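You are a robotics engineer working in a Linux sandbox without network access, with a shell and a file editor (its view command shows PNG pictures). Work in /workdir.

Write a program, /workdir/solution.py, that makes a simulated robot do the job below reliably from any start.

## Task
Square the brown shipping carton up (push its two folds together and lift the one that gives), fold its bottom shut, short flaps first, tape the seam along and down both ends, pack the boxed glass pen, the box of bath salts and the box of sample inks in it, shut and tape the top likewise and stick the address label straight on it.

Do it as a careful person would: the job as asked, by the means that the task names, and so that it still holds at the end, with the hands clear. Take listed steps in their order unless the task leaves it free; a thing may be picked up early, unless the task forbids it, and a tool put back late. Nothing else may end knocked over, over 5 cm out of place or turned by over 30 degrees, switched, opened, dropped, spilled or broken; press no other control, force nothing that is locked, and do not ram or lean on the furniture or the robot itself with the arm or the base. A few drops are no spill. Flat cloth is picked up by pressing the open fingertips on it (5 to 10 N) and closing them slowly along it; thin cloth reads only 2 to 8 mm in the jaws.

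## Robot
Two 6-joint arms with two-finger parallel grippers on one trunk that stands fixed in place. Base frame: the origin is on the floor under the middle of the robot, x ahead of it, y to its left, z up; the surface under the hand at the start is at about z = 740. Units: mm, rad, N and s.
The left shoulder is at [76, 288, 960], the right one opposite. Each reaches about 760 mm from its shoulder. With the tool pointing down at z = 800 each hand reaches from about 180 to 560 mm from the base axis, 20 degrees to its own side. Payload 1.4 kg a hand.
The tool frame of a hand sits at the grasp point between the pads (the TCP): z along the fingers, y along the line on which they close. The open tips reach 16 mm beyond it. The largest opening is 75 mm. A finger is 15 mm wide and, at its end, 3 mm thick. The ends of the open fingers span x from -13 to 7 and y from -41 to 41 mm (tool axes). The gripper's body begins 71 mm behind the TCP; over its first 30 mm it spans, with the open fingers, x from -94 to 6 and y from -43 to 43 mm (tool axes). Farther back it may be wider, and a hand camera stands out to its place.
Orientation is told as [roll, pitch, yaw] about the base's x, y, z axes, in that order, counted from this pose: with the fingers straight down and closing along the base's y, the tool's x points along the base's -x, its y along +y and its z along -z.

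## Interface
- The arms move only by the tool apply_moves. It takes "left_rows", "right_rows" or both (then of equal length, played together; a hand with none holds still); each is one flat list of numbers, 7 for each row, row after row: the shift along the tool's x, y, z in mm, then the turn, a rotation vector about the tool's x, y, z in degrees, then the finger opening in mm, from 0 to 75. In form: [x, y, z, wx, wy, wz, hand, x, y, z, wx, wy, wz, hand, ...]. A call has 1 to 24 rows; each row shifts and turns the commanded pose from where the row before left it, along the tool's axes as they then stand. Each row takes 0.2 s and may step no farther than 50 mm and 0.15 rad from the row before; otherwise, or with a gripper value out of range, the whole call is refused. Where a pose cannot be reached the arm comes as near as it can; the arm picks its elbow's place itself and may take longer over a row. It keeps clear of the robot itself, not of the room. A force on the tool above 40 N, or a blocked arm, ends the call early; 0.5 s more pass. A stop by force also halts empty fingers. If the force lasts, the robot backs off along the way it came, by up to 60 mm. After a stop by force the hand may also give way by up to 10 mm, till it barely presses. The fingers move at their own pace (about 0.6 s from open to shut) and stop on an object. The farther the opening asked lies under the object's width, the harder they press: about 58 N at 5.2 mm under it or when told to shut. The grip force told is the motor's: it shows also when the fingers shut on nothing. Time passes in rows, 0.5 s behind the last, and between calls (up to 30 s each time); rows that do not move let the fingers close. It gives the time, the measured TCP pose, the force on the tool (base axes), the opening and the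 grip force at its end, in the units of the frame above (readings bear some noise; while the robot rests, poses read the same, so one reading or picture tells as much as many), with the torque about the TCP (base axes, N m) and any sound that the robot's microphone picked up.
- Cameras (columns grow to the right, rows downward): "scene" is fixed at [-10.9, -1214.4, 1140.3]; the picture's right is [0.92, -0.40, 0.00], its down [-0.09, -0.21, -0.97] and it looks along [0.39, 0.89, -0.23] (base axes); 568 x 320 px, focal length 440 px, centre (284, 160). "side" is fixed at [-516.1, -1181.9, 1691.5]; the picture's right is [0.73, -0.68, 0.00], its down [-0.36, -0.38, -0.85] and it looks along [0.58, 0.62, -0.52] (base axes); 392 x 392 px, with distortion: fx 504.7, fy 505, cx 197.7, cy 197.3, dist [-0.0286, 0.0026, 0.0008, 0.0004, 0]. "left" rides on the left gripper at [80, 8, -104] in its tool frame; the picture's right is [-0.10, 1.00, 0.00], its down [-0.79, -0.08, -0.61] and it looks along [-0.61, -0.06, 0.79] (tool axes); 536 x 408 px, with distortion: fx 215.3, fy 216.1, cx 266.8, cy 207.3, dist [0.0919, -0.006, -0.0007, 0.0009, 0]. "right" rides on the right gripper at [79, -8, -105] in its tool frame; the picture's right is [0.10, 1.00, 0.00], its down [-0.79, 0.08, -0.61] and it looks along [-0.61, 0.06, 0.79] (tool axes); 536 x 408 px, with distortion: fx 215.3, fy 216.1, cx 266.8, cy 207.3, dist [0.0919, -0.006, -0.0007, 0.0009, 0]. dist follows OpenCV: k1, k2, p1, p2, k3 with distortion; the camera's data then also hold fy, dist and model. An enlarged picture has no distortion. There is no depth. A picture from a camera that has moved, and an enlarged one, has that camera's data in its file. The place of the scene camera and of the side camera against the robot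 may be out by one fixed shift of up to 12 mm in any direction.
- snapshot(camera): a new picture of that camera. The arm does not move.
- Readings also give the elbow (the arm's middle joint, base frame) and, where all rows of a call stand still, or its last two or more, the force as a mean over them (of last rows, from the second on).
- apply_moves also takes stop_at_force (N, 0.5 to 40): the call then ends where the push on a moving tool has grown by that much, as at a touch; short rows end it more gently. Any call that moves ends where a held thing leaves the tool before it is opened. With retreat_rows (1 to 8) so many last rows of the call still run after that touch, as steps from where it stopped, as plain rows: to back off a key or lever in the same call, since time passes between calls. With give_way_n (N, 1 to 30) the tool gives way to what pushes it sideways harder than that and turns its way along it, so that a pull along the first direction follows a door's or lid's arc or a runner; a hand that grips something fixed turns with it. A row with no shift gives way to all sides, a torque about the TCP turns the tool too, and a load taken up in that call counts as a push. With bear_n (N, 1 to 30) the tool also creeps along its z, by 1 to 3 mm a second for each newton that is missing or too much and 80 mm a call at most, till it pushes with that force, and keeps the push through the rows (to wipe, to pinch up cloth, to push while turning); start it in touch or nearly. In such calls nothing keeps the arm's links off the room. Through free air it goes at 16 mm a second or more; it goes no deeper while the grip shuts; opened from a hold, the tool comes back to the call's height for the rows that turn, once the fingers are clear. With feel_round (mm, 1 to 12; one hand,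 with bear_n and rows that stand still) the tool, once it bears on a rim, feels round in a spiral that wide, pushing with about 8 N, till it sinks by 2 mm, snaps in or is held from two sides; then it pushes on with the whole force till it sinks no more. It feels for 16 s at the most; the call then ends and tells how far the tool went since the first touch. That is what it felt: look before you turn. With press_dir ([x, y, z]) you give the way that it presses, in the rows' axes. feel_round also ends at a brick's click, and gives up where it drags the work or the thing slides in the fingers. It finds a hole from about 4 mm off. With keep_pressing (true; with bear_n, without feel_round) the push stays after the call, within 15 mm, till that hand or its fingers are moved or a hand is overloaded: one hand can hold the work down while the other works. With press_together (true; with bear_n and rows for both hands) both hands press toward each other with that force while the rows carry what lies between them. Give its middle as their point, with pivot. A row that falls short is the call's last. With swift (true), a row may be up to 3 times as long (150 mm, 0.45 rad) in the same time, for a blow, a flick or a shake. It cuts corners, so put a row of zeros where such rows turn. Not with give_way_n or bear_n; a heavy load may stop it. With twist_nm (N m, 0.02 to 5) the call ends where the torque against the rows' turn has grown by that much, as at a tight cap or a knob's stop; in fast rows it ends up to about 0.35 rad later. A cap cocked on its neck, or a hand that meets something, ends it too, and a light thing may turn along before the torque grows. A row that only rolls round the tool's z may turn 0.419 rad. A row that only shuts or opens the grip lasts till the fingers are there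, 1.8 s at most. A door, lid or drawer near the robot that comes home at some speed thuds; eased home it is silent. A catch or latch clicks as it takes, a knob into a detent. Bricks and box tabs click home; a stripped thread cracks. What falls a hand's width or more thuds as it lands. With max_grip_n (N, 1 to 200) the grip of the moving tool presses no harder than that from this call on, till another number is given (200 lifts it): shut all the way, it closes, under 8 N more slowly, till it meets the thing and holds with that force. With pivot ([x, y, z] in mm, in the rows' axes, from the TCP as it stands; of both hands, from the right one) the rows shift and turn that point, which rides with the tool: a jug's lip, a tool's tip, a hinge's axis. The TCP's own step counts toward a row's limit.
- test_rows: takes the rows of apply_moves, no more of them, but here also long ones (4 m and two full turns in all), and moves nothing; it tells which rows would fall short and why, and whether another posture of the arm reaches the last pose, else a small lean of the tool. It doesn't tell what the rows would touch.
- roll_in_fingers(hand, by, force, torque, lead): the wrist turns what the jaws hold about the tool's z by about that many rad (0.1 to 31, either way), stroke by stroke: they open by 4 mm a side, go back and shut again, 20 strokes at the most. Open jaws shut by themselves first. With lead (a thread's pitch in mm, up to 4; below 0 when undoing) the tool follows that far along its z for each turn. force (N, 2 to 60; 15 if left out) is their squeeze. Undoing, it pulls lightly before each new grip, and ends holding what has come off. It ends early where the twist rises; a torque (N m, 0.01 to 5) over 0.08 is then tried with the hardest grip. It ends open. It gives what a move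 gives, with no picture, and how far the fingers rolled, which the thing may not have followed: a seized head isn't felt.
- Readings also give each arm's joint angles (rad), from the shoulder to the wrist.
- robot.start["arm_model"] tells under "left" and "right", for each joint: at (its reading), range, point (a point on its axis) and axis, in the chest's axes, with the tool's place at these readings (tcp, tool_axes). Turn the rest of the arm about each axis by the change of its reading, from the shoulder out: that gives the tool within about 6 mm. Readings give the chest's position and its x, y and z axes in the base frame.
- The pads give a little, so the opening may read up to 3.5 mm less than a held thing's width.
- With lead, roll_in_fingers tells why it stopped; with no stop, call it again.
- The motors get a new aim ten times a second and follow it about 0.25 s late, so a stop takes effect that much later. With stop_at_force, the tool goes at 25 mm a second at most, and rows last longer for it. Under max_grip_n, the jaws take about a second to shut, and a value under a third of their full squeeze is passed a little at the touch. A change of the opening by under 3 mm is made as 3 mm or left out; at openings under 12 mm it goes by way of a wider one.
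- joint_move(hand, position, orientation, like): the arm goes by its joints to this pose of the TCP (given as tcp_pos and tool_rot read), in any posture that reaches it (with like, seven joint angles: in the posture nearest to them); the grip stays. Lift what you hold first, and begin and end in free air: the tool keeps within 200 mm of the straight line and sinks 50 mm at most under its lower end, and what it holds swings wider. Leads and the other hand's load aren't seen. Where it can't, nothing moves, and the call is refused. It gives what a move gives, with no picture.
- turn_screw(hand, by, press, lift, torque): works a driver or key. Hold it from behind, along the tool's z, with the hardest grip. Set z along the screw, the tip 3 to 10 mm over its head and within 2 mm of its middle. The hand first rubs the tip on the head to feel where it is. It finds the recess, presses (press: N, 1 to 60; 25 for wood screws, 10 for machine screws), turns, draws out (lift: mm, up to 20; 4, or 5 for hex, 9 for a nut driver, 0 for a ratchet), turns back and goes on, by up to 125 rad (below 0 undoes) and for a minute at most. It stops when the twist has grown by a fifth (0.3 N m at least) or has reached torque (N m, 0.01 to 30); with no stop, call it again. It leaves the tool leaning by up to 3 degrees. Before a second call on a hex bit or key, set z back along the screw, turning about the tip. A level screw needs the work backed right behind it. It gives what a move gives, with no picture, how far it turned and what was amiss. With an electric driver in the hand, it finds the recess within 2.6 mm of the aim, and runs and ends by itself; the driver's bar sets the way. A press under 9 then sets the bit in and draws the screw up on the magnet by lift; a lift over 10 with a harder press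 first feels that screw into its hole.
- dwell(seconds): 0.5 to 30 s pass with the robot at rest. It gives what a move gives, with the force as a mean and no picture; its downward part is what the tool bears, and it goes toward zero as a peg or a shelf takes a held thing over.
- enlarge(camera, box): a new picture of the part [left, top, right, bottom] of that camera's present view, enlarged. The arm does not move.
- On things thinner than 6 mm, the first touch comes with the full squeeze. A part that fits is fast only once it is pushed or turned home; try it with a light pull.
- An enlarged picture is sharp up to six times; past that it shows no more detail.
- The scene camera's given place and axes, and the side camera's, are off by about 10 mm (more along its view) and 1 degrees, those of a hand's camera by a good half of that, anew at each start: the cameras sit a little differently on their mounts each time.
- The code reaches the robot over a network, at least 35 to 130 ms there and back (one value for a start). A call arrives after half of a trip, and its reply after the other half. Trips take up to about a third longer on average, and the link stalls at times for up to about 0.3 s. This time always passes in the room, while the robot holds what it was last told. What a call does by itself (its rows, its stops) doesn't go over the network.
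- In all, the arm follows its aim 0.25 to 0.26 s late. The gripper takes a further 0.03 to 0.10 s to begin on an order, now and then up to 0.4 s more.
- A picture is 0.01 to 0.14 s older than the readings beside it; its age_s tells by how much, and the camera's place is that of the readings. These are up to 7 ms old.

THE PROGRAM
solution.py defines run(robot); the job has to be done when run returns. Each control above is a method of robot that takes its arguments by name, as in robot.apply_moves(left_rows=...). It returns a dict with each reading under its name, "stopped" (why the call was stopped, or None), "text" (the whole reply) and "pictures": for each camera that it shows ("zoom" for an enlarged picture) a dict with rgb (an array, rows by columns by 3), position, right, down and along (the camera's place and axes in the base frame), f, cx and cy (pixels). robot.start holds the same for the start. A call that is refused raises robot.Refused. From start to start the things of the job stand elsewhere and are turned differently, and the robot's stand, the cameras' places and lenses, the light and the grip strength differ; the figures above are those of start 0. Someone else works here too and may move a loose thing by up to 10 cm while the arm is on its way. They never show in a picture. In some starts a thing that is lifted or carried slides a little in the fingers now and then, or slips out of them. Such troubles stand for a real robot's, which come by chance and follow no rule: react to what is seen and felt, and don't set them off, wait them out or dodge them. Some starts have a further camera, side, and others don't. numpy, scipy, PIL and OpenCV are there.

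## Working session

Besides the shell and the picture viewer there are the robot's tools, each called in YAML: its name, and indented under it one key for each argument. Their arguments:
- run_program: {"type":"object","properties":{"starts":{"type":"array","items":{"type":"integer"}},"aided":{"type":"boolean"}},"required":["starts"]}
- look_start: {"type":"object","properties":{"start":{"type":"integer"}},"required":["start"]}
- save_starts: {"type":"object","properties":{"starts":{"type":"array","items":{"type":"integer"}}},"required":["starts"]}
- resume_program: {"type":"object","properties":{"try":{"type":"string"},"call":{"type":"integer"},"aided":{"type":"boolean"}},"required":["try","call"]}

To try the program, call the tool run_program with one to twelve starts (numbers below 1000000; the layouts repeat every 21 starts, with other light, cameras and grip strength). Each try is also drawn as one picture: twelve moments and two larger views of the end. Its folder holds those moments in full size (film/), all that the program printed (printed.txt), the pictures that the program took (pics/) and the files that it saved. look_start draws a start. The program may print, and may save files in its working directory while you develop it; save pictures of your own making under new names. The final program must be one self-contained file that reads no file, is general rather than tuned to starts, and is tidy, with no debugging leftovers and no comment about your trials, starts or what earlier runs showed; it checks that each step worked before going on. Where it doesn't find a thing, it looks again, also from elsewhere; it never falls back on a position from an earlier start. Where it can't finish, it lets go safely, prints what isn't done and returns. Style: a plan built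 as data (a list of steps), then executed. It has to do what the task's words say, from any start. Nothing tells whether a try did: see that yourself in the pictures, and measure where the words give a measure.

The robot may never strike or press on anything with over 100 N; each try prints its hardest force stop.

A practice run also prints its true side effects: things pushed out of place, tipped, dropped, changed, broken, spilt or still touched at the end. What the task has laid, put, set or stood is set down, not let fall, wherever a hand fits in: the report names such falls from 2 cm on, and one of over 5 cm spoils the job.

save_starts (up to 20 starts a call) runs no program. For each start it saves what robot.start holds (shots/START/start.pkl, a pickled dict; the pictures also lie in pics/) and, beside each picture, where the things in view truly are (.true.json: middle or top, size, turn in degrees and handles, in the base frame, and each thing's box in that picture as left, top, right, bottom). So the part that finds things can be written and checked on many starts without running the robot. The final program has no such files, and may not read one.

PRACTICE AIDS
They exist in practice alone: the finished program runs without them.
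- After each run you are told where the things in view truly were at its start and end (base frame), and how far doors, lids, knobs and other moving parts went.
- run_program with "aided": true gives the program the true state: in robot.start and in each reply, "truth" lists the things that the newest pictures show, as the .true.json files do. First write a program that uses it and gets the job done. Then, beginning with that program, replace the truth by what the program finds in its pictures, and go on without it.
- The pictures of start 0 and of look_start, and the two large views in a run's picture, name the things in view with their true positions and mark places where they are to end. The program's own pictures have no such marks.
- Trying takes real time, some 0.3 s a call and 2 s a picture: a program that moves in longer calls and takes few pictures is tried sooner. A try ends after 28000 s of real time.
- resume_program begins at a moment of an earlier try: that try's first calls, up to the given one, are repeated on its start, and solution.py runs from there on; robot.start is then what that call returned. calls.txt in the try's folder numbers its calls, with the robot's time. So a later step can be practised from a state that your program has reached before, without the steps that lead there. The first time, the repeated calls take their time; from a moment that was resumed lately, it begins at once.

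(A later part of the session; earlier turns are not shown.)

```bash
cd /workdir && cat src/job.py
```

```text
# ----------------------------------------------------------------------------------------------------------------------
# The job
# ----------------------------------------------------------------------------------------------------------------------

TAPING_GRASPS = [gun_grasp(True, lean) for lean in (-12, -6, 0)]
GUN_CHOICES = {(False, 30): 0, (False, 22): 0.5, (False, 14): 2, (False, 6): 5, (True, -12): 0, (True, -24): 0.3, (True, 0): 0.3, (True, 10): 2,
               (False, 35): 3, (False, 30, 10): 3, (False, 35, 12): 6, (False, 35, 20): 10, (False, 38, 26): 16, (False, 35, -12): 6}
GUN_GRASPS = [gun_grasp(*choice) for choice in GUN_CHOICES], list(GUN_CHOICES.values())
IDEAL_SITES = {SIDE: (410, -200, -5), BOTTOM: (430, -170, 3), TOP: (450, -165, 3)}
SLANTS = (40, 33)                                                 # by how much the carton may be turned for taping
SHIFTS = np.array(sorted(np.mgrid[-120:121:15, -165:76:15, 0:1].reshape(3, -1).T, key=lambda shift: np.hypot(shift[0], 1.3 * shift[1])))
TURNED_SHIFTS = (SHIFTS[:, None] + np.outer([0, -8, 8], Z)).reshape(-1, 3)
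UNSEEN = [Box(pose(), [0, -1100, 0], [1200, 500, TABLE + 80]), Box(pose(), [-300, 420, 0], [1200, 600, 2000]),
          Box(pose([550, 0, TABLE], rot(Y, 22)), [0, -650, 0], [300, 20, 310])]           # kept clear of till the room is known


CREASED = 40                                                      # the angle from which a flap counts as creased
NO_ROOM = "there is no room to work in"


def shut(carton):
    return carton.folded(WALLS, carton.up, 90)


def roomiest(sites, suits, leeways=(9, 4, 0)):
    """The first of these sites that suits even if the carton misses it by as much as may be."""
    misses = np.array([[1, 0.6, -0.25], [1, 0.6, 0.25], [-1, -0.6, 0]])
    suiting = tee(filter(suits, sites), len(leeways))
    return first((site for leeway, sites in zip(leeways, suiting) for site in sites if all(map(suits, site + leeway * misses))), NO_ROOM)


class Job:
    """For each step, a method that does it and one that tells whether it is done."""

    def __init__(self, robot):
        rig = self.rig = Rig(robot)
        self.calibration, self.sight, self.hands = Calibration(rig), Sight(rig), Handling(rig)
        self.carrying = Carrying(rig, self.sight)
        self.packing, self.taping, self.labelling = Packing(rig, self.carrying), Taping(rig, self.hands), Labelling(rig, self.hands)
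        self.goods = {thing.name: thing for thing in (boxed("pen", "purple", [200, 44, 33], 1.0), boxed("bath salts", "yellow", [100, 55, 40], 2.0),
                                                      boxed("inks", "teal", [80, 52, 45], 1.5))}
        self.gun, self.label = Gun(), Label()
        self.sites, self.slants = {}, {}                           # where the carton is squared and each end closed, how it is taped
        self.stands, self.landings = {}, {}                        # where it can be tumbled, where it shall be when an end has come up
        self.moved, self.packed, self.attempt = set(), set(), 0
        self.label_laid = self.label_pressed = False
        rig.obstacles["unseen"] = UNSEEN

    def see_carton(self):
        """The carton, looked at anew if it has been touched."""
        hands = self.hands
        if hands.guesses:
            hands.place_carton(self.sight.measure(hands.guesses, hands.bent))
            hands.guesses = []
        return hands.carton

    # Getting to know the place

    def find_mounts(self):
        for arm in self.rig.arms:
            if not arm.mounted and not arm.find_mount(self.rig.look(arm)):
                arm.find_mount(self.sight.scan(arm.name, (250, 600), (-400, 100)))

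    def mounts_found(self):
        return all(arm.mounted for arm in self.rig.arms)

    def calibrate(self):
        rig, calibration = self.rig, self.calibration
        for arm in (rig.right, rig.left):
            calibration.add(rig.look(arm))
        for arm in (rig.right, rig.left):
            rig.park(rig.other(arm))
            for _ in range(14):
                if calibration.count(arm) >= 8:
                    break
                view = calibration.next_view(arm) if calibration.views else None
                if view is None:
                    calibration.add(self.sight.scan(arm.name, (250, 700), (-500, 50)))
                else:
                    rig.travel(arm, view)
                    calibration.add(rig.look(arm))

    def calibrated(self):
        return all(self.calibration.count(arm) >= 7 for arm in self.rig.arms)

    def survey(self):
        sight = self.sight
        pictures = self.calibration.pictures() + [sight.scan(*area) for area in AREAS[:4]]
        carton = lying_carton(self.calibration.carton, 2)
        sight.table = table = find_table(pictures, carton.corners()[:, 0].min())
        self.rig.obstacles["room"] = room_boxes(table, first([find_board(pictures, table)], "the board with the instructions is not found"))
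        for thing in [self.label, self.gun, *self.goods.values()]:
            sight.search(thing, pictures)
        self.hands.place_carton(carton)
        self.calibration.views.clear()
        del self.rig.obstacles["unseen"]

    def surveyed(self):
        return self.hands.carton is not None

    # Making room

    def plan_taping(self, carton, grasps=TAPING_GRASPS):
        for grasp in grasps:
            with self.rig.right.supposing(**load_of(self.gun, grasp), grip=self.gun.width), self.rig.without(self.gun.name):
                strip = self.taping.plan(shut(carton), grasp)
            if strip:
                return strip
        return None

    def plan_closing(self, carton):
        """How to fold the long flaps, where the seam can be taped as well; or None."""
        return self.plan_taping(carton) and self.hands.plan_folding(carton.folded(SHORT_WALLS, carton.up, 90), LONG_WALLS)

    def suits_lying(self, carton):
        """Whether the carton can be squared and stood up from where it lies."""
        hands = self.hands
        return (self.sight.on_table(carton.frame[:3, 3], 70) and hands.plan_bending(carton, raising(2))
                and hands.plan_bending(carton, overbending(64)) and self.plan_tumble(carton, BOTTOM, 3))

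    def suits_closing(self, carton, slant, leeway):
        """Whether the standing carton can be closed at its site, also if it stands a little nearer or farther."""
        hands, slanted = self.hands, [carton.at([carton.site[0] + off, carton.site[1], slant]) for off in (0, -leeway, leeway)]
        return (self.sight.on_table(carton.frame[:3, 3], 90) and hands.has_room([carton, *slanted], 10) and all(map(self.plan_taping, slanted))
                and hands.plan_push(carton, slanted[0]) and hands.plan_folding(carton, SHORT_WALLS) and self.plan_closing(slanted[0]))

    def suits_turning(self, carton):
        """Whether the carton, with its bottom shut, can be stood upright from where it lies."""
        return self.plan_turn(carton, carton.at(carton.site, TOP))

    def handover_spots(self, thing):
        """Places where a box may be set down for the right hand, and how awkward they are for it."""
        spots = np.array([thing.lying(x, y, yaw) for x in range(240, 541, 20) for y in range(-40, 181, 20) for yaw in range(0, 360, 15)])
        spots = spots[self.carrying.room_at(thing, spots) > 10]
        return spots, self.carrying.rate(self.rig.right, thing, spots, packing_grasps(thing)).min(axis=1)

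    def suits_packing(self, carton, spots):
        """Whether the right hand can pack the carton at its site, with so many places beside it to take each box from."""
        with self.rig.without(carton=carton.boxes()):
            return self.sight.on_table(carton.frame[:3, 3], 85) and self.hands.has_room([carton], 10) and all(
                (self.handover_spots(thing)[1] < 10).sum() >= spots and self.packing.plan(carton, thing, packing_grasps(thing)[0])
                for thing in self.goods.values())

    def choose_sites(self):
        """Chooses where the carton shall lie and stand, as if the gun and the goods were out of the way."""
        tube, sites, stands = Carton(np.eye(4)), self.sites, self.stands
        tray = tube.folded(WALLS, BOTTOM, 90)
        with self.rig.without(self.gun.name, *self.goods):
            for up, carton in ((TOP, tray), (BOTTOM, tube)):
                choices = ((site, slant, leeway) for leeway in (12, 0) for site in IDEAL_SITES[up] + SHIFTS for slant in SLANTS)
                sites[up], self.slants[up], _ = first((c for c in choices if self.suits_closing(carton.at(c[0], up), *c[1:])), NO_ROOM)
            choices = (site for spots in (14, 2) for site in sites[TOP] + SHIFTS[:90] if self.suits_packing(tray.at(site, TOP), spots))
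            self.landings = {BOTTOM: sites[BOTTOM], TOP: first(choices, NO_ROOM)}
            stands[TOP] = roomiest(self.landings[TOP] + TURNED_SHIFTS, lambda site: self.suits_turning(tray.at(site, SIDE)))
            stands[BOTTOM] = roomiest(sites[BOTTOM] + TURNED_SHIFTS, lambda site: self.plan_tumble(tray.at(site, BOTTOM), TOP, 1))
            sites[SIDE] = roomiest(IDEAL_SITES[SIDE] + TURNED_SHIFTS[:300], lambda site: self.suits_lying(tube.at(site, SIDE)), (16, 9, 4, 0))

    def sites_chosen(self):
        return SIDE in self.sites

    def crowding(self, thing, frames):
        """For frames of a thing, by how many mm it reaches into the space that the hands need round the carton."""
        frames, balls, (xs, ys, _) = np.reshape(frames, (-1, 4, 4)), thing.balls(), np.transpose([*self.sites.values(), *self.stands.values(), *self.landings.values()])
        space = Box(pose(), [-500, ys.min() - 330, 0], [xs.max() + 180, ys.max() + 300, 2000])
        centres = balls[:, :3] @ frames[:, :3, :3].transpose(0, 2, 1) + frames[:, None, :3, 3]
        return np.maximum((balls[:, 3] - space.distance(centres)).max(axis=1), 0)

    def crowding_goods(self):
        return [thing for thing in self.goods.values() if thing.name not in self.moved and self.crowding(thing, thing.frame) > 0]

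    def move_goods(self, thing, spots, costs, dragging):
        """The left hand takes a box to the best of these spots. Tells whether it can."""
        choices = np.array([(flipped, lean, roll) for flipped in (0, 1) for lean in range(-40, 41, 10) for roll in (0, -8, 8, -15, 15)])
        grasps, awkward = [box_grasp(thing, *choice) for choice in choices], np.abs(choices) ** [1, 1, 3] @ [0, 0.05, 0.007]
        if dragging and (self.carrying.rate(self.rig.left, thing, thing.frame, grasps) + awkward).min() > 12:
            self.carrying.drag(self.rig.left, thing, grasps, awkward)
        return self.carrying.move(self.rig.left, thing, grasps, awkward, spots, costs)

    def clear_goods(self):
        while self.crowding_goods():
            for dragging, thing in product((False, True), sorted(self.crowding_goods(), key=lambda thing: -thing.frame[1, 3])):
                spots = np.array([thing.lying(x, y, yaw) for x in range(240, 661, 30) for y in range(100, 431, 25) for yaw in range(0, 360, 30)])
                if self.move_goods(thing, spots, self.crowding(thing, spots) / 3 - spots[:, 1, 3] / 60 + thing.span(spots, X) / 60, dragging):
                    self.moved.add(thing.name)
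                    break
            else:
                raise Trouble("the goods cannot be moved out of the way")

    def goods_clear(self):
        return not self.crowding_goods()

    def lay_gun_ready(self):
        """Lays the gun out of the way and so that the right hand can take it in the grasp for taping."""
        gun, right = self.gun, self.rig.right
        spots = np.array([gun.lying(x, y, yaw) for x in range(300, 661, 30) for y in range(-800, -439, 30) for yaw in range(0, 360, 12)])
        costs = self.carrying.rate(right, gun, spots, TAPING_GRASPS).max(axis=1) + self.crowding(gun, spots) / 3
        if not self.carrying.move(right, gun, *GUN_GRASPS, spots, costs):
            raise Trouble("the tape gun cannot be laid ready")
        self.moved.add(gun.name)

    def gun_ready(self):
        gun = self.gun
        within_reach = np.isfinite(self.carrying.rate(self.rig.right, gun, gun.frame, TAPING_GRASPS)).all()
        return within_reach and (gun.name in self.moved or not self.crowding(gun, gun.frame))

    def return_gun(self):
        spots = [nudged(self.gun.home, [x, y, yaw]) for x in (0, -12, 12) for y in (0, -12, 12) for yaw in (0, -8, 8)]
        costs = np.array([sum(gap(spot, self.gun.home)) for spot in spots])
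        if not self.carrying.move(self.rig.right, self.gun, *GUN_GRASPS, spots, costs):
            raise Trouble("the tape gun cannot be put back")

    def gun_returned(self):
        return self.gun.home is None or np.less(gap(self.gun.frame, self.gun.home), (28, 15)).all()

    # Squaring the carton, and turning it

    def slide(self):
        self.hands.expect(self.hands.carton)
        carton = self.see_carton()
        goal = lying_carton(bed_of(carton.copy(corner=90).at(self.sites[SIDE])), carton.corner)
        self.hands.slide(first([self.hands.plan_slide(carton, goal)], "the hands cannot slide the carton"))

    def slid(self):
        carton = self.see_carton()
        near = np.less(gap(bed_of(carton), bed_of(carton.copy(corner=90).at(self.sites[SIDE]))), np.multiply([20, 6], 1 + self.attempt / 2)).all()
        return near and (self.attempt > 2 or self.suits_lying(lying_carton(bed_of(carton), 90)))

    def bend(self, phases):
        carton = self.see_carton()
        self.hands.bend(first([self.hands.plan_bending(carton, phases(carton.corner))], "the hands cannot reach the carton's folds"))

    def open_up(self):
        if self.see_carton().corner < 8 and not self.slid():
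            self.slide()
        self.bend(raising)

    def opened_up(self):
        return self.see_carton().corner > 50

    def square(self):
        self.bend(overbending if self.opened_up() else raising)

    def squared(self):
        return self.see_carton().corner > 85

    def slanted(self, end):
        return np.r_[self.sites[end][:2], self.slants[end]]

    def bring_nearer(self, site):
        """Pushes the standing carton toward a site or, where no push helps, carries it there."""
        def remoteness(carton):
            return np.linalg.norm((carton.site - site) * [1, 1, 2])

        hands, carton = self.hands, self.hands.carton
        goals = [carton.at(site + shift) for shift in SHIFTS[:13]]
        pushes = filter(None, (hands.plan_push(carton, goal) for goal in goals))
        push = next((push for push in pushes if remoteness(push.stages[-1]) < 0.85 * remoteness(carton)), None)
        if push:
            hands.push(push)
        else:
            hands.tumble(first((hands.plan_tumble(carton, goal) for goal in goals), "the hands cannot move the carton"))

    def arrange(self, planner, site):
        """Brings the standing carton to a site, or near it to where the planner has a plan for it, and gives that plan."""
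        def suits(site):
            there = carton.at(site)
            with self.rig.without(carton=there.boxes()):
                return self.sight.on_table(there.frame[:3, 3], 80) and self.hands.has_room([there]) and planner(there)

        for attempt in range(7):
            carton = self.see_carton()
            near = (np.abs(carton.site - site) < np.multiply([20, 20, 7], 1 + attempt / 3 + self.attempt / 2)).all()
            plan = near and planner(carton)
            if plan:
                return plan
            if near or not suits(site):
                site = roomiest(site + TURNED_SHIFTS, suits, (8, 0))
            self.bring_nearer(site)
        raise Trouble("the carton does not come to where the hands can work on it")

    def plan_turn(self, carton, goal):
        return self.sight.on_table(np.array([carton.frame, goal.frame])[:, :3, 3], [[65], [85]]).all() and self.hands.plan_tumble(carton, goal)

    def plan_tumble(self, carton, toward, choices=13):
        """How to give the carton the next quarter turn toward having an end uppermost, or None."""
        stand, landing = self.stands[toward], self.landings[toward]
        if carton.up == SIDE:
            sites = [*np.linspace(landing, stand, int(np.linalg.norm(landing - stand) / 20), False), *stand + SHIFTS[:choices]]
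            goals = (carton.at(site, toward) for site in sites)
        else:
            goals = (goal for site in stand + SHIFTS[:choices] for goal in [carton.at(site, SIDE)] if toward == BOTTOM or self.suits_turning(goal))
        return next(filter(None, (self.plan_turn(carton, goal) for goal in goals)), None)

    def turn_over(self, up):
        """Tumbles the carton by quarter turns till this end of it is uppermost."""
        for _ in range(2):
            carton, planner = self.see_carton(), partial(self.plan_tumble, toward=up)
            if carton.up == SIDE and not self.squared():
                self.square()
            elif carton.up == SIDE:
                self.hands.tumble(first(map(planner, (carton, carton.copy(corner=90))), "the hands cannot turn the carton over"))
            elif carton.up != up:
                self.hands.tumble(self.arrange(planner, self.stands[carton.up]))

    def turned_over(self, up):
        return self.see_carton().up == up

    # Closing an end

    def flap_angles(self, walls, end):
        return [self.see_carton().flaps[wall, end] for wall in walls]

    def fold_short_flaps(self, end):
        self.hands.fold(self.arrange(partial(self.hands.plan_folding, walls=SHORT_WALLS), self.sites[end]))

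    def short_flaps_folded(self, end):
        return min(self.flap_angles(SHORT_WALLS, end)) > 82

    def fold_long_flaps(self, end):
        folded = self.hands.fold(self.arrange(self.plan_closing, self.slanted(end)))
        if not folded and max(self.flap_angles(LONG_WALLS, end)) < CREASED / 2:
            self.fold_short_flaps(end)

    def long_flaps_folded(self, end):
        return min(self.flap_angles(LONG_WALLS, end)) > CREASED

    def tape(self, end):
        rig, gun = self.rig, self.gun
        if not self.long_flaps_folded(end):
            self.fold_long_flaps(end)
        if not self.gun_ready():
            self.lay_gun_ready()
        self.carrying.take(rig.right, gun, self.arrange(self.plan_taping, self.slanted(end)).grasp)
        for _ in range(2):
            self.carrying.regard(rig.right)
            strip = first([self.plan_taping(self.hands.carton, [gun.grasp])], "the gun cannot be drawn over the carton")
            rig.travel(rig.right, strip.start)
        self.taping.tape(strip, shut(self.hands.carton))
        self.carrying.set_down(rig.right, gun.frame)

    def taped(self, end):
        if min(self.flap_angles(LONG_WALLS, end)) > 80:
            if self.sight.taped(self.hands.carton):
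                return True
            self.hands.expect(self.hands.carton.folded(LONG_WALLS, end, SET * 90))
        return False

    # Packing and labelling

    def pack(self, name):
        thing, right, carrying = self.goods[name], self.rig.right, self.carrying
        grasps = packing_grasps(thing)
        self.arrange(partial(self.packing.plan, thing=thing, grasp=grasps[0]), self.landings[TOP])
        if carrying.rate(right, thing, thing.frame, grasps).min() > 10:
            if not self.move_goods(thing, *self.handover_spots(thing), True):
                raise Trouble(f"the left hand cannot pass the {name} to the right one")
        carrying.take(right, thing, grasps[carrying.rate(right, thing, thing.frame, grasps).argmin()])
        self.packing.lower(self.hands.carton, thing)
        self.hands.expect(self.hands.carton)
        if self.sight.inside(right, thing, self.hands.carton):
            self.packed.add(name)
        else:
            self.sight.search(thing)

    def is_packed(self, name):
        return name in self.packed

    def stick_label(self):
        rig, label, labelling = self.rig, self.label, self.labelling
        if self.label_laid and self.label_on_carton() is None:
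            self.sight.search(label)
            self.label_laid = self.label_pressed = False
        if not self.label_laid:
            self.arrange(partial(labelling.plan, label=label.frame), self.slanted(TOP))
            rig.park(rig.right)
            self.sight.inspect(rig.left, label)
            plan = first([labelling.plan(self.hands.carton, label.frame)], "the label cannot be reached")
            labelling.take(plan.take)
            self.label_laid = True
            labelling.lay(plan.lay, plan.pin)
        self.hands.expect(self.hands.carton)
        labelling.dab(*first([labelling.plan_dabbing(self.hands.carton)], "the label cannot be pressed on"))
        self.label_pressed = True

    def label_on_carton(self):
        """By how many degrees the label on the carton is askew, or None where it isn't seen there."""
        spot = seam_of(self.see_carton()) @ LABEL_SPOT
        for arm, elevations in product(self.rig.arms[::-1], ((60, 88), (40, 65))):
            frame = found_near(self.label, [self.rig.watch(arm, self.label.marks(spot)[0].corners(), (180, 260), elevations)], spot, 30)
            self.note("label seen", frame is not None and gap(frame, spot))
            if frame is not None:
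                return gap(frame, spot)[1]
        return None

    def labelled(self):
        askew = self.label_on_carton() if self.label_pressed else None
        return askew is not None and askew < 10

    def let_go(self):
        self.carrying.recover()

    def hands_empty(self):
        return not self.carrying.loads

    def clear_hands(self):
        for arm in self.rig.arms:
            self.rig.park(arm)

    def hands_clear(self):
        return all(np.abs(arm.q - PARKED[arm.name]).max() < 0.3 for arm in self.rig.arms)


Step = namedtuple("Step", "name do done arguments", defaults=[()])
TRIES = 5


def closing(name, end):
    return [Step(f"fold the short flaps of the {name}", Job.fold_short_flaps, Job.short_flaps_folded, [end]),
            Step(f"fold the long flaps of the {name}", Job.fold_long_flaps, Job.long_flaps_folded, [end]),
            Step(f"tape the {name}", Job.tape, Job.taped, [end])]


TIDYING = [Step("set down what the hands hold", Job.let_go, Job.hands_empty),
           Step("put the tape gun back", Job.return_gun, Job.gun_returned),
           Step("take the hands clear", Job.clear_hands, Job.hands_clear)]
PLAN = [Step("find how the cameras sit on the hands", Job.find_mounts, Job.mounts_found),
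        Step("find the carton and calibrate the arms on it", Job.calibrate, Job.calibrated),
        Step("find the table and the things on it", Job.survey, Job.surveyed),
        Step("choose where to work", Job.choose_sites, Job.sites_chosen),
        Step("move the goods out of the way", Job.clear_goods, Job.goods_clear),
        Step("lay the tape gun ready", Job.lay_gun_ready, Job.gun_ready),
        Step("slide the flat carton to its site", Job.slide, Job.slid),
        Step("push the carton's folds together", Job.open_up, Job.opened_up),
        Step("square the carton", Job.square, Job.squared),
        Step("stand the carton bottom up", Job.turn_over, Job.turned_over, [BOTTOM]),
        *closing("bottom", BOTTOM),
        Step("stand the carton upright", Job.turn_over, Job.turned_over, [TOP]),
        *(Step(f"pack the {name}", Job.pack, Job.is_packed, [name]) for name in SEATS),
        *closing("top", TOP),
        Step("stick the label on", Job.stick_label, Job.labelled)]


def work(job, step):
    """Does a step until its check is passed. Tells whether it was."""
    troubled, job.rig.wariness = False, 0.0
    for attempt in range(TRIES + 1):
        try:
            if troubled:
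                job.carrying.recover()
            job.attempt, job.rig.squeeze, troubled = attempt, 1.5 * attempt * troubled, False
            if step.done(job, *step.arguments):
                return True
            if attempt < TRIES:
                step.do(job, *step.arguments)
        except Exception as trouble:
            print(f"{step.name}: {trouble}")
            troubled = True
    return False


def run(robot):
    job, undone = Job(robot), list(PLAN)
    while undone and work(job, undone[0]):
        undone.pop(0)
    undone += [step for step in TIDYING if not work(job, step)]
    print("Not done: " + "; ".join(step.name for step in undone) if undone else "Done.")
```

```bash
cd /workdir && cat src/handling.py
```

```text
# ----------------------------------------------------------------------------------------------------------------------
# Handling the carton with the fingertips
# ----------------------------------------------------------------------------------------------------------------------


def downward_turns(count, rolls):
    """Orientations of a tool, spread evenly from straight down to a little above level."""
    k = np.arange(count) + 0.5
    heights, bearings = -1 + 1.15 * k / count, k * np.pi * (3 - np.sqrt(5))
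    ways = np.column_stack([np.sqrt(1 - heights ** 2) * np.cos(bearings), np.sqrt(1 - heights ** 2) * np.sin(bearings), heights])
    return np.array([axes(way, Z) @ rot(Z, roll) for way in ways for roll in np.arange(rolls) * 360 / rolls])


COARSE_TURNS, FINE_TURNS = downward_turns(90, 16), downward_turns(220, 16)
RISE = 20                                                         # how far over their middles the upright carton's walls are clamped
STEEPEST = 13                                                     # fingertips that point down farther slide on an upright wall
LEVEL_TURNS = np.array([axes(rot(Z, swing) @ rot(X, -pitch) @ Y, Z) @ rot(Z, roll)
                        for pitch in (8, STEEPEST) for swing in range(-44, 17, 4) for roll in range(0, 360, 20)])
TABLE_TOP = Box(pose(), [0, -2000, 0], [2000, 2000, TABLE])


def touching(point, normal, turns):
    """For each orientation, the tool's pose with which the fingertips touch a surface at this point."""
    depth = (-(normal @ turns) @ TIP_CORNERS.T).max(axis=-1)
    return poses_of(point + depth[..., None] * normal - turns @ TIP, turns)


def fingertip_layers(points, normals, lean, weight=1.0, turns=FINE_TURNS, steady=True):
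    """The poses with which closed fingertips may touch each of these points, leaning by so much at most, and their costs.

    A steady hand keeps its orientation."""
    leans = np.degrees(np.arccos(-normals @ turns[:, :, 2].T))
    allowed = leans < lean
    useful = allowed.all(axis=0) if steady else allowed.any(axis=0)
    return dict(layers=[touching(point, normal, turns[useful]) for point, normal in zip(points, normals)],
                costs=np.where(allowed, weight * (leans / 60) ** 2, np.inf)[:, useful], links=steady or None)


def paired_turns(rolls, leans):
    """Orientations with which both open fingertips touch a face that looks along y, and which may follow which."""
    turns = np.array([rot(Y, roll) @ axes(-Y, X) @ rot(Y, lean) for roll in rolls for lean in leans])
    roll, lean = np.divmod(np.arange(len(turns)), len(leans))
    return turns, (roll[:, None] == roll) & (np.abs(lean[:, None] - lean) <= 2), np.tile(leans, len(rolls))


Carry = namedtuple("Carry", "ways grips pushes end")
Bend = namedtuple("Bend", "ways bed phases")
Press = namedtuple("Press", "ways stages tracks pushes braces", defaults=[{}])
Fold = namedtuple("Fold", "press wall_of angles")
Creasing = namedtuple("Creasing", "last place radii moments")
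Touch = namedtuple("Touch", "tip tilt force opening", defaults=[0 * Z, 0])
Hold = namedtuple("Hold", "corner left right")
Phase = namedtuple("Phase", "holds settle wait", defaults=[False, 0])

DRAGS = [(lean, [x, y, 9], [190, -y, 12.5]) for lean in (30, 40) for x, y in ((-40, 0), (-80, 0), (-80, -40), (-80, 40))]
SET = 0.6                                                         # the share of a bend that a crease keeps
CREASINGS = {SHORT_WALLS: Creasing(148, 0, ([0, 90, 148], [62, 56, 38]), ([17, 60, 90, 150], [350, 370, 260, 170])),
             LONG_WALLS: Creasing(90, -20, ([0, 90], [60, 54]), ([14, 25, 55, 70, 90], [350, 430, 430, 340, 260]))}


def row_at(rows, place):
    """What lies at a place between rows."""
    k = min(int(place), len(rows) - 2)
    return (k + 1 - place) * np.array(rows[k]) + (place - k) * np.array(rows[k + 1])


def inward_and_up(normal):
    """The direction into a surface, and the part of the upward one that lies in it."""
    normal = unit(normal)
    return np.array([-normal, Z - normal[2] * normal])


def stroke(creasing, start):
    """Rows of a flap's angle, the fingertips' distance from its crease and their force, for folding it on from an angle."""
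    angles = np.linspace(start, creasing.last, 2 + int((creasing.last - start) / 18))
    radii, moments = np.interp(angles, *creasing.radii), np.interp(angles, *creasing.moments)
    return np.column_stack([angles, radii, moments * np.minimum((angles - start) / (15 + 0.4 * start), 1) / radii])


def at_folds(corner, share=1.0, left_off=(0, 0, 0), right_off=(0, 0, 0)):
    """The left fingertips on the table at the left fold, and the right ones pushing the right fold toward them."""
    sine, cosine, beyond = np.sin(np.radians(corner)), np.cos(np.radians(corner)), max(corner - 90, 0)
    fold = np.array([LENGTH / 2 + WIDTH * cosine + BOARD * sine + 5 - beyond / 15, 0, WIDTH * sine - 3.2 + beyond / 10])
    force = share * np.interp(corner, [5, 8, 12, 20, 30, 45, 60, 90], [24, 22, 19, 14, 10, 7, 5, 4])
    push, down = force * unit(fold + LENGTH / 2 * X), (2 + 0.15 * force) * (not np.any(left_off))
    return Hold(corner, Touch(np.add([-117, 0, 1], left_off), np.interp(corner, [60, 100], [45, 57]), push * [1, 1, 0] - down * Z),
                Touch(fold + right_off, np.interp(corner, [0, 30, 80, 110], [0, -10, -10, 8]), -push))


def astride(corner, along=0.0, down=0.0, right_off=(0, 0, 0), left_off=(0, 0, 0), opening=32):
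    """The right fingers astride the raised fold, one on the upper wall and one on the right wall; the left ones at the left fold."""
    tilt, slope = np.interp(corner, [104, 136], [-30, -10]), np.radians(max(corner, 60))
    half = rot(Y, -tilt) @ X * opening / 2
    fold = LENGTH / 2 * X + rot(Y, -corner) @ X * WIDTH + BOARD * np.array([1 / np.tan(slope / 2), 0, 2])
    on_wall = fold + 2 * half[2] * np.array([1 / np.tan(slope), 0, 1])
    return Hold(corner, at_folds(max(corner, 100), 0.7, left_off).left,
                Touch(on_wall - half + right_off, tilt, np.array([-along, 0, -down]), opening))


ASIDE = (-115, 0, 170)


def raising(corner):
    """The phases that push the two folds together until the walls lean past upright, and let them spring back."""
    def beyond(*angles):
        return [at_folds(max(angle, corner)) for angle in angles]
    return [Phase([at_folds(corner, 0, (-18, 0, 40), (15, 0, 48)), at_folds(corner, 0, (-7, 0, 0.5), (10, 0, 0))], settle=True),
            Phase([at_folds(corner, 0)] + beyond(2, 5, 8, 13)),
            Phase(beyond(19, 24, 30, 42, 54)),
            Phase(beyond(66, 78, 90, 100, 108, 116), wait=12),
            Phase([at_folds(104, 0), at_folds(90, 0), at_folds(76, 0), at_folds(62, 0, (-12, 0, 3), (12, 0, 0)),
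                   at_folds(62, 0, (-24, 0, 45), (17, 0, 50))])]


def overbending(corner, wait=15):
    """The phases that take the walls from their resting angle to their stop, from where they spring back square."""
    return [Phase([astride(corner, right_off=(12, 0, 34)), astride(corner, right_off=(11, 0, 6))], settle=True),
            Phase([astride(corner, 0, 1, (9, 0, 0)), astride(corner, 1, 1.5), astride((corner + 90) / 2, 3, 2.5), astride(90, 3.5, 3),
                   astride(102, 3.5, 4), astride(114, 1, 7.5)]),
            Phase([astride(114, 0.5, 7.5, left_off=off) for off in ((-26, 0, 10), (-62, 0, 60), ASIDE)]),
            Phase([astride(angle, 0, 7, left_off=ASIDE) for angle in (121, 128, 136)], wait=wait),
            Phase([astride(angle, 0, down, (4, 0, 0), ASIDE) for angle, down in ((125, 4), (114, 3), (102, 2), (90, 1))]
                  + [astride(90, 0, 0, off, ASIDE) for off in ((10, 0, 6), (14, 0, 36))])]


class Handling:
    """What the two hands do with the carton."""

    def __init__(self, rig):
        self.rig, self.carton, self.guesses, self.bent = rig, None, [], []

    def place_carton(self, carton):
        self.carton = carton
        self.rig.obstacles["carton"] = carton.boxes()

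    def expect(self, carton, *alternatives, bent=()):
        """Notes what the carton should be like after the next action, what else it may be like, and which flaps are bent."""
        self.guesses, self.bent = [carton, self.carton, *alternatives], bent

    def has_room(self, stages, margin=3.0):
        """Whether the carton keeps clear of all other things in these stages."""
        outlines = [np.vstack([box.skeleton() for box in stage.boxes()]) for stage in stages]
        points = np.vstack(outlines + [outline * [1, 1, 0] + Z * (TABLE + height)
                                       for outline, stage in zip(outlines, stages) if stage.corner < 100 for height in (15, 74)])
        return all(box.distance(points).min() > margin - self.rig.squeeze for box in self.rig.besides("carton"))

    def go_to(self, ways, grips=None):
        """Takes the hands through free air to where their ways begin."""
        self.rig.fingers(grips or dict.fromkeys(ways, 0))
        self.rig.gather({arm: way.qs[0] for arm, way in ways.items()})
        self.rig.settle(*ways, within=1.2)
        self.note("arrived")

    def plan_touches(self, tracks, stages, leans, away=((20, 0), (20, 0)), **limits):
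        """Ways for the closed fingertips along rows of points and normals, leaning by so much at most.

        They begin and end away from the surface: off it and above it by the first of these pairs, and by the others in turn."""
        rows = [0, *range(len(stages)), *[-1] * (len(away) - 1)]
        offs, heights = np.array([away[0], *[(0, 0)] * len(stages), *away[1:]]).T
        wishes, touched = {}, [[TABLE_TOP, *stages[row].boxes()] for row in rows]
        for arm, track in tracks.items():
            points, normals = np.array(track)[rows].swapaxes(0, 1)
            points = points + offs[:, None] * normals + np.outer(heights, Z)
            lean = np.broadcast_to(leans[arm], len(stages))[rows, None]
            wishes[arm] = dict(**fingertip_layers(points, normals, lean, **limits), grip=0, ignore=("carton", "table"), room=4, touched=touched)
        return self.rig.plan_both(wishes)

    def plan_slide(self, carton, goal):
        """How two fingertips drag the flat carton to another site, or None."""
        stages = [carton] + [carton.copy(frame) for frame in line([carton.frame, goal.frame], 40, 8)]
        for lean, *spots in DRAGS if self.has_room(stages[2:] + stages[-1:]) else ():
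            tracks = {arm: np.array([apply(bed_of(stage), spot) for stage in stages]) for arm, spot in zip(self.rig.arms, spots)}
            ways = self.plan_touches({arm: [(point, Z) for point in track] for arm, track in tracks.items()}, stages, dict.fromkeys(tracks, lean))
            if ways:
                return Carry(ways, None, {arm: unit(track[-1] - track[0] + 1e-6) for arm, track in tracks.items()}, stages[-1])
        return None

    def slide(self, plan):
        rig, ways = self.rig, plan.ways
        self.expect(plan.end)
        self.go_to(ways)
        rig.straight({arm: way.poses[[1, 1]] for arm, way in ways.items()}, {arm: [0 * Z, -5 * Z] for arm in ways}, rows=3)
        rig.straight({arm: way.poses[2:-1] for arm, way in ways.items()}, {arm: 1.7 * plan.pushes[arm] - 5 * Z for arm in ways}, step=10)
        self.place_carton(plan.end)
        rig.straight({arm: way.poses[-2:] for arm, way in ways.items()}, rows=3)

    def plan_bending(self, carton, phases):
        """How both hands' closed fingertips go through the holds of these phases on the lying carton, or None."""
        def hand(touch, pitch):
            turned = bed[:3, :3] @ rot(X, pitch) @ axes(rot(Y, -touch.tilt) @ -Z, -Y)
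            return pose(apply(bed, touch.tip) - turned @ TIP, turned)
        bed, holds, pitches = bed_of(carton), [hold for phase in phases for hold in phase.holds], np.arange(-24, 49, 12)
        stages = [lying_carton(bed, hold.corner) for hold in holds]
        ways = self.has_room(stages[::2]) and self.rig.plan_both({
            arm: dict(layers=[[hand(getattr(hold, arm.name), pitch) for pitch in pitches] for hold in holds], costs=(pitches / 40) ** 2,
                      links=np.abs(pitches[:, None] - pitches) <= 12, grip=getattr(holds[0], arm.name).opening, ignore=("carton", "table"), room=2,
                      touched=[[TABLE_TOP, *stage.boxes()] for stage in stages])
            for arm in self.rig.arms})
        return Bend(ways, bed, phases) if ways else None

    def bend(self, plan):
        """Takes the fingertips through the phases, and checks that the carton keeps up with them."""
        rig, (ways, bed, phases), done = self.rig, plan, 0
        self.expect(*(lying_carton(bed, corner) for corner in (phases[-1].holds[-1].corner + 3, 78, 48, 32, 16)))
        self.go_to(ways, {arm: getattr(phases[0].holds[0], arm.name).opening for arm in ways})
        for phase in phases:
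            part, done = slice(done, done + len(phase.holds)), done + len(phase.holds)
            thrusts = {arm: [bed[:3, :3] @ getattr(hold, arm.name).force for hold in phase.holds] for arm in ways}
            rig.straight({arm: way.poses[part] for arm, way in ways.items()}, thrusts, rows=4)
            self.place_carton(lying_carton(bed, phase.holds[-1].corner))
            self.note("bent", phase.holds[-1].corner)
            if phase.settle:
                rig.settle(rig.right, within=0.6)
            if max(gap(arm.tool, arm.target)[0] for arm in ways) > 28:
                raise Trouble("the fingertips have slipped off the carton")
            if phase.wait:
                rig.call("dwell", seconds=phase.wait)

    def plan_tumble(self, carton, goal):
        """How the hands lift the carton between its short walls, turn it about its long axis and set it down, or None.

        The left hand's open fingertips turn it; it pivots on the closed fingertips of the right."""
        rig = self.rig
        frames = [carton.copy(frame).rested().frame for frame in line([carton.frame, goal.frame], 70, 15)]
        frames = [carton.frame] * 2 + [shifted(frame, 20 * Z) for frame in [carton.frame] + frames] + frames[-1:] * 2
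        stages = [carton.copy(frame) for frame in frames]
        spot = np.array([0, BOARD / 2, RISE * (TOP in (carton.up, goal.up))])
        faces = {arm: np.array([stage.wall(carton.short_wall(arm.side)) for stage in stages]) @ pose(spot) for arm in rig.arms}
        for face in faces.values():
            face[[0, -1]] = face[[0, -1]] @ pose(22 * Y)
        turns, links, leans = paired_turns(np.arange(0, 360, 15), np.arange(-21, 29, 7))
        drives = faces[rig.left][:, None] @ touching(0 * Y, Y, turns)
        on_wall = spot[2] + 41 * np.abs(turns[:, 2, 1]) < HEIGHT / 2 - 10
        costs = np.where(on_wall & (-drives[..., 2, 2] <= np.sin(np.radians(STEEPEST))), (leans / 25) ** 2, np.inf)
        pivots = fingertip_layers(faces[rig.right][:, :3, 3], faces[rig.right][:, :3, 1], 36, 3, LEVEL_TURNS)
        scene = dict(ignore=("carton",), touched=[stage.boxes() for stage in stages])
        ways = self.has_room(stages[2:-1]) and rig.plan_both({rig.left: dict(layers=drives, costs=costs, links=links, grip=75, **scene),
                                                              rig.right: dict(**pivots, grip=0, **scene)})
        pushes = {arm: -face[:, :3, 1] for arm, face in faces.items()}
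        return Carry(ways, {rig.left: 75, rig.right: 0}, pushes, stages[-1]) if ways else None

    def tumble(self, plan, force=9.0):
        rig, (ways, grips, pushes, end) = self.rig, plan
        self.expect(end, self.carton.at(end.site))
        self.go_to(ways, grips)
        rig.straight({arm: shifted(way.poses[1], 2 * pushes[arm][1]) for arm, way in ways.items()}, rows=5)
        rig.straight({arm: way.poses[1] for arm, way in ways.items()}, {arm: force * pushes[arm][1] for arm in ways}, rows=4)
        self.note("clamped")
        rig.straight({arm: way.poses[2:-1] for arm, way in ways.items()}, {arm: force * pushes[arm][2:-1] for arm in ways}, step=12, degrees=3)
        self.note("carried")
        self.place_carton(end)
        rig.straight({arm: way.poses[-2:] for arm, way in ways.items()}, rows=4)

    def bear(self, plan, places, extras, share=1.0):
        """Takes the fingertips to places on their ways, counted in stages, with a share of their pushes and of some extra ones."""
        goals, forces = {}, {}
        for arm, place in places.items():
            k, poses = min(int(place), len(plan.stages) - 2), plan.ways[arm].poses
            goals[arm] = blend(poses[k + 1], poses[k + 2], place - k)
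            forces[arm] = share * (row_at(plan.pushes[arm], place) + extras[arm] @ inward_and_up(row_at(plan.tracks[arm], place)[1]))
        self.rig.straight(goals, forces, rows=2)

    def work_along(self, plan, parts, within, hold=0):
        """Takes the fingertips through the stages in so many steps each, pushing into the card and up along it as hard as it takes to
        keep within so many mm of their ways. Gives the place that they have got to and their extra pushes."""
        self.go_to(plan.ways)
        extras, last = dict.fromkeys(plan.ways, np.zeros(2)), len(plan.stages) - 1
        for place in [*np.linspace(0, last, int(last * parts) + 1), *[last] * hold]:
            bracing = [arm for arm, since in plan.braces.items() if place > since]
            extras.update(dict.fromkeys(bracing, np.zeros(2)))
            ways = {arm: inward_and_up(row_at(plan.tracks[arm], place)[1]) for arm in extras if arm not in bracing}
            for _ in range(4):
                self.bear(plan, dict.fromkeys(extras, place), extras)
                lags = np.array([ways[arm] @ arm.lag() for arm in ways])
                lags[:, 1] -= np.clip(lags[:, 1], -3, 3)
                for arm, lag in zip(ways, lags):
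                    extras[arm] = np.clip(extras[arm] + 0.6 * lag * [arm.stiffness(ways[arm][0]), arm.stiffness(Z)], [-5, -3], [9, 5])
                self.note("borne", place, *(arm.thrust for arm in self.rig.arms))
                if np.abs(lags).max() < within * (0.5 if place == last else 1):
                    break
            if np.abs(lags).max() > 20 or lags[:, 0].max() > 12:
                return place - 0.01, extras
            if place == last and hold:
                self.rig.call("dwell", seconds=2)
        return last, extras

    def pull_up(self, arms):
        """Takes hands that have lost their way on the carton straight up from where they are."""
        self.rig.straight({arm: arm.tool for arm in arms}, rows=2)
        for arm, _ in product(arms, range(3)):
            with suppress(Trouble):
                self.rig.straight({arm: shifted(arm.target, 25 * Z - 6 * unit((arm.target[:3, 3] - arm.chain.points[0]) * [1, 1, 0]))})

    def plan_push(self, carton, goal):
        """How two fingertips push the standing carton toward another site, or None.

        They slide on its walls. So they either shove it crosswise by a long wall, or move it lengthwise and turn it by its short walls;
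        where these are out of reach, they guide or turn it between its long walls."""
        def between_long_walls(lever):
            leftward = np.sign(seam_of(carton)[1, 1]) * Y
            return {arm: (arm.side * ((WIDTH / 2 + BOARD) * leftward + lever * np.cross(Z, leftward)), arm.side * leftward) for arm in arms}

        turning, arms = goal.site[2] - carton.site[2], self.rig.arms
        midway = seam_of(carton.at((carton.site + goal.site) / 2))
        lengthwise, crosswise, _ = (goal.site - carton.site) * [1, 1, 0] @ midway[:3, :3]
        normal, lever = -np.sign(crosswise) * Y, np.clip(140 * turning / (abs(lengthwise) + 1), -45, 45)
        shove = (abs(crosswise) / 6, crosswise * midway[:3, 1] + np.clip(turning, -abs(crosswise) / 2, abs(crosswise) / 2) * Z,
                 {arm: ((WIDTH / 2 + BOARD) * normal - 70 * arm.side * X, normal) for arm in arms})
        twirl = (max(abs(lengthwise) / 6, abs(turning) / 3), lengthwise * midway[:3, 0] + turning * Z,
                 {arm: (-arm.side * ((LENGTH / 2 + BOARD) * X + lever * Y), -arm.side * X) for arm in arms})
        guide = (abs(crosswise) / 7, crosswise * midway[:3, 1], between_long_walls(0))
        swing = (min(abs(turning) / 15, 1), np.clip(turning, -30, 30) * Z, between_long_walls(60 * np.sign(turning)))
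        for need, move, touches in sorted([shove, twirl, guide, swing], key=lambda choice: -choice[0]):
            stages = [carton] + [carton.copy(frame) for frame in line([carton.frame, carton.at(carton.site + move).frame], 30, 12)]
            tracks = {arm: [(apply(seam, point - 42 * Z), seam[:3, :3] @ normal) for seam in map(seam_of, stages)] for arm, (point, normal) in touches.items()}
            ways = need >= 1 and self.has_room(stages[1:]) and self.plan_touches(
                tracks, stages, dict.fromkeys(arms, 70), [(20, 0), (16, 0), (30, 130)], weight=2, turns=COARSE_TURNS, steady=False)
            if ways:
                return Press(ways, stages, tracks, dict.fromkeys(arms, np.zeros((len(stages), 3))))
        return None

    def push(self, plan):
        self.expect(plan.stages[-1])
        place, _ = self.work_along(plan, 2, 4)
        self.note("pushed")
        self.rig.obstacles["carton"] = self.carton.boxes() + plan.stages[-1].boxes()
        if place < len(plan.stages) - 1:
            self.pull_up(plan.ways)
        else:
            self.rig.straight({arm: way.poses[-2:] for arm, way in plan.ways.items()})

    def plan_folding(self, carton, walls):
        """How the closed fingertips fold the upper flaps of the short or the long walls, or None.

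        The short flaps are folded together. Of the long ones, the first is folded while the other hand holds the carton low on the
        second flap, and the second while the first is held down."""
        end, arms, creasing = carton.up, self.rig.arms, CREASINGS[walls]
        wall_of = {arm: carton.short_wall(arm.side) if walls == SHORT_WALLS else carton.long_wall(arm.side) for arm in arms}
        starts = {arm: min(carton.flaps[wall, end], 80) for arm, wall in wall_of.items()}
        strokes = {arm: stroke(creasing, min(starts.values()) if walls == SHORT_WALLS else starts[arm]) for arm in arms}
        angles, tracks, pushes, braces, leans = {}, {}, {}, {}, dict.fromkeys(arms, 80)
        if walls == LONG_WALLS:
            second, leader = sorted(arms, key=lambda arm: starts[arm] - 8 * arm.side)
            holding = [[starts[second] + 1.4 * push, 34, push] for push in strokes[leader][:, 2] * np.cos(np.radians(strokes[leader][:, 0]))]
            holding[-1], count = [starts[second] - 12, 40, 0], len(strokes[second]) + 1
            braces[leader], leans[leader] = len(holding) - 1, [80] * len(holding) + [36] * count
            strokes = {leader: np.vstack([strokes[leader], [[90, 54, 14]] * count]),
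                       second: np.vstack([holding, [starts[second] - 8, 60, 0], strokes[second]])}
        for arm in arms:
            faces = np.array([carton.flap(wall_of[arm], end, angle) for angle in strokes[arm][:, 0]])
            place = creasing.place * arm.side + apply(inv(faces[0]), carton.frame[:3, 3])[0]
            tracks[arm] = [(apply(face, [place, BOARD / 2, radius]), face[:3, 1]) for face, radius in zip(faces, strokes[arm][:, 1])]
            angles[arm], pushes[arm] = strokes[arm][:, 0], -faces[:, :3, 1] * strokes[arm][:, 2:]
        for arm, since in braces.items():
            pushes[arm][since:] -= pushes[self.rig.other(arm)][since:] * [1, 1, 0]
        stages = [carton.folded([wall_of[arms[0]]], end, ours).folded([wall_of[arms[1]]], end, theirs) for ours, theirs in zip(*angles.values())]
        ways = self.plan_touches(tracks, stages, leans, [(14, 0), (0, 0)], weight=4, turns=COARSE_TURNS, steady=False)
        return ways and Fold(Press(ways, stages, tracks, pushes, braces), wall_of, angles)

    def fold(self, plan, hold=3):
        """Folds flaps step by step, holds them for their creases to set, and lets them spring back. Tells whether they went all the way."""
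        (press, wall_of, angles), carton = plan, self.carton
        flaps = [(wall, carton.up) for wall in wall_of.values()]
        self.expect(carton, bent=flaps)
        place, extras = self.work_along(press, 2.3, 6, hold)
        self.note("folded", place)
        places, backs = np.linspace(0, place, 200), {}
        for arm, wall in wall_of.items():
            passed = np.interp(places, range(len(press.stages)), angles[arm])
            resting = max(SET * passed[-1], carton.flaps[wall, carton.up])
            backs[arm] = [max(places[passed <= angle], default=0) for angle in np.linspace(passed[-1], resting - 6, 5)[1:]]
            carton = carton.folded([wall], carton.up, resting)
        self.expect(carton, bent=flaps)
        if place < len(press.stages) - 1:
            self.pull_up(press.ways)
            return False
        for k, share in enumerate((0.6, 0.3, 0.1, 0)):
            self.bear(press, {arm: back[k] for arm, back in backs.items()}, extras, share)
        self.place_carton(carton)
        self.rig.straight({arm: shifted(arm.target, 22 * unit(0.7 * Z + row_at(press.tracks[arm], back[-1])[1])) for arm, back in backs.items()})
        return True
```

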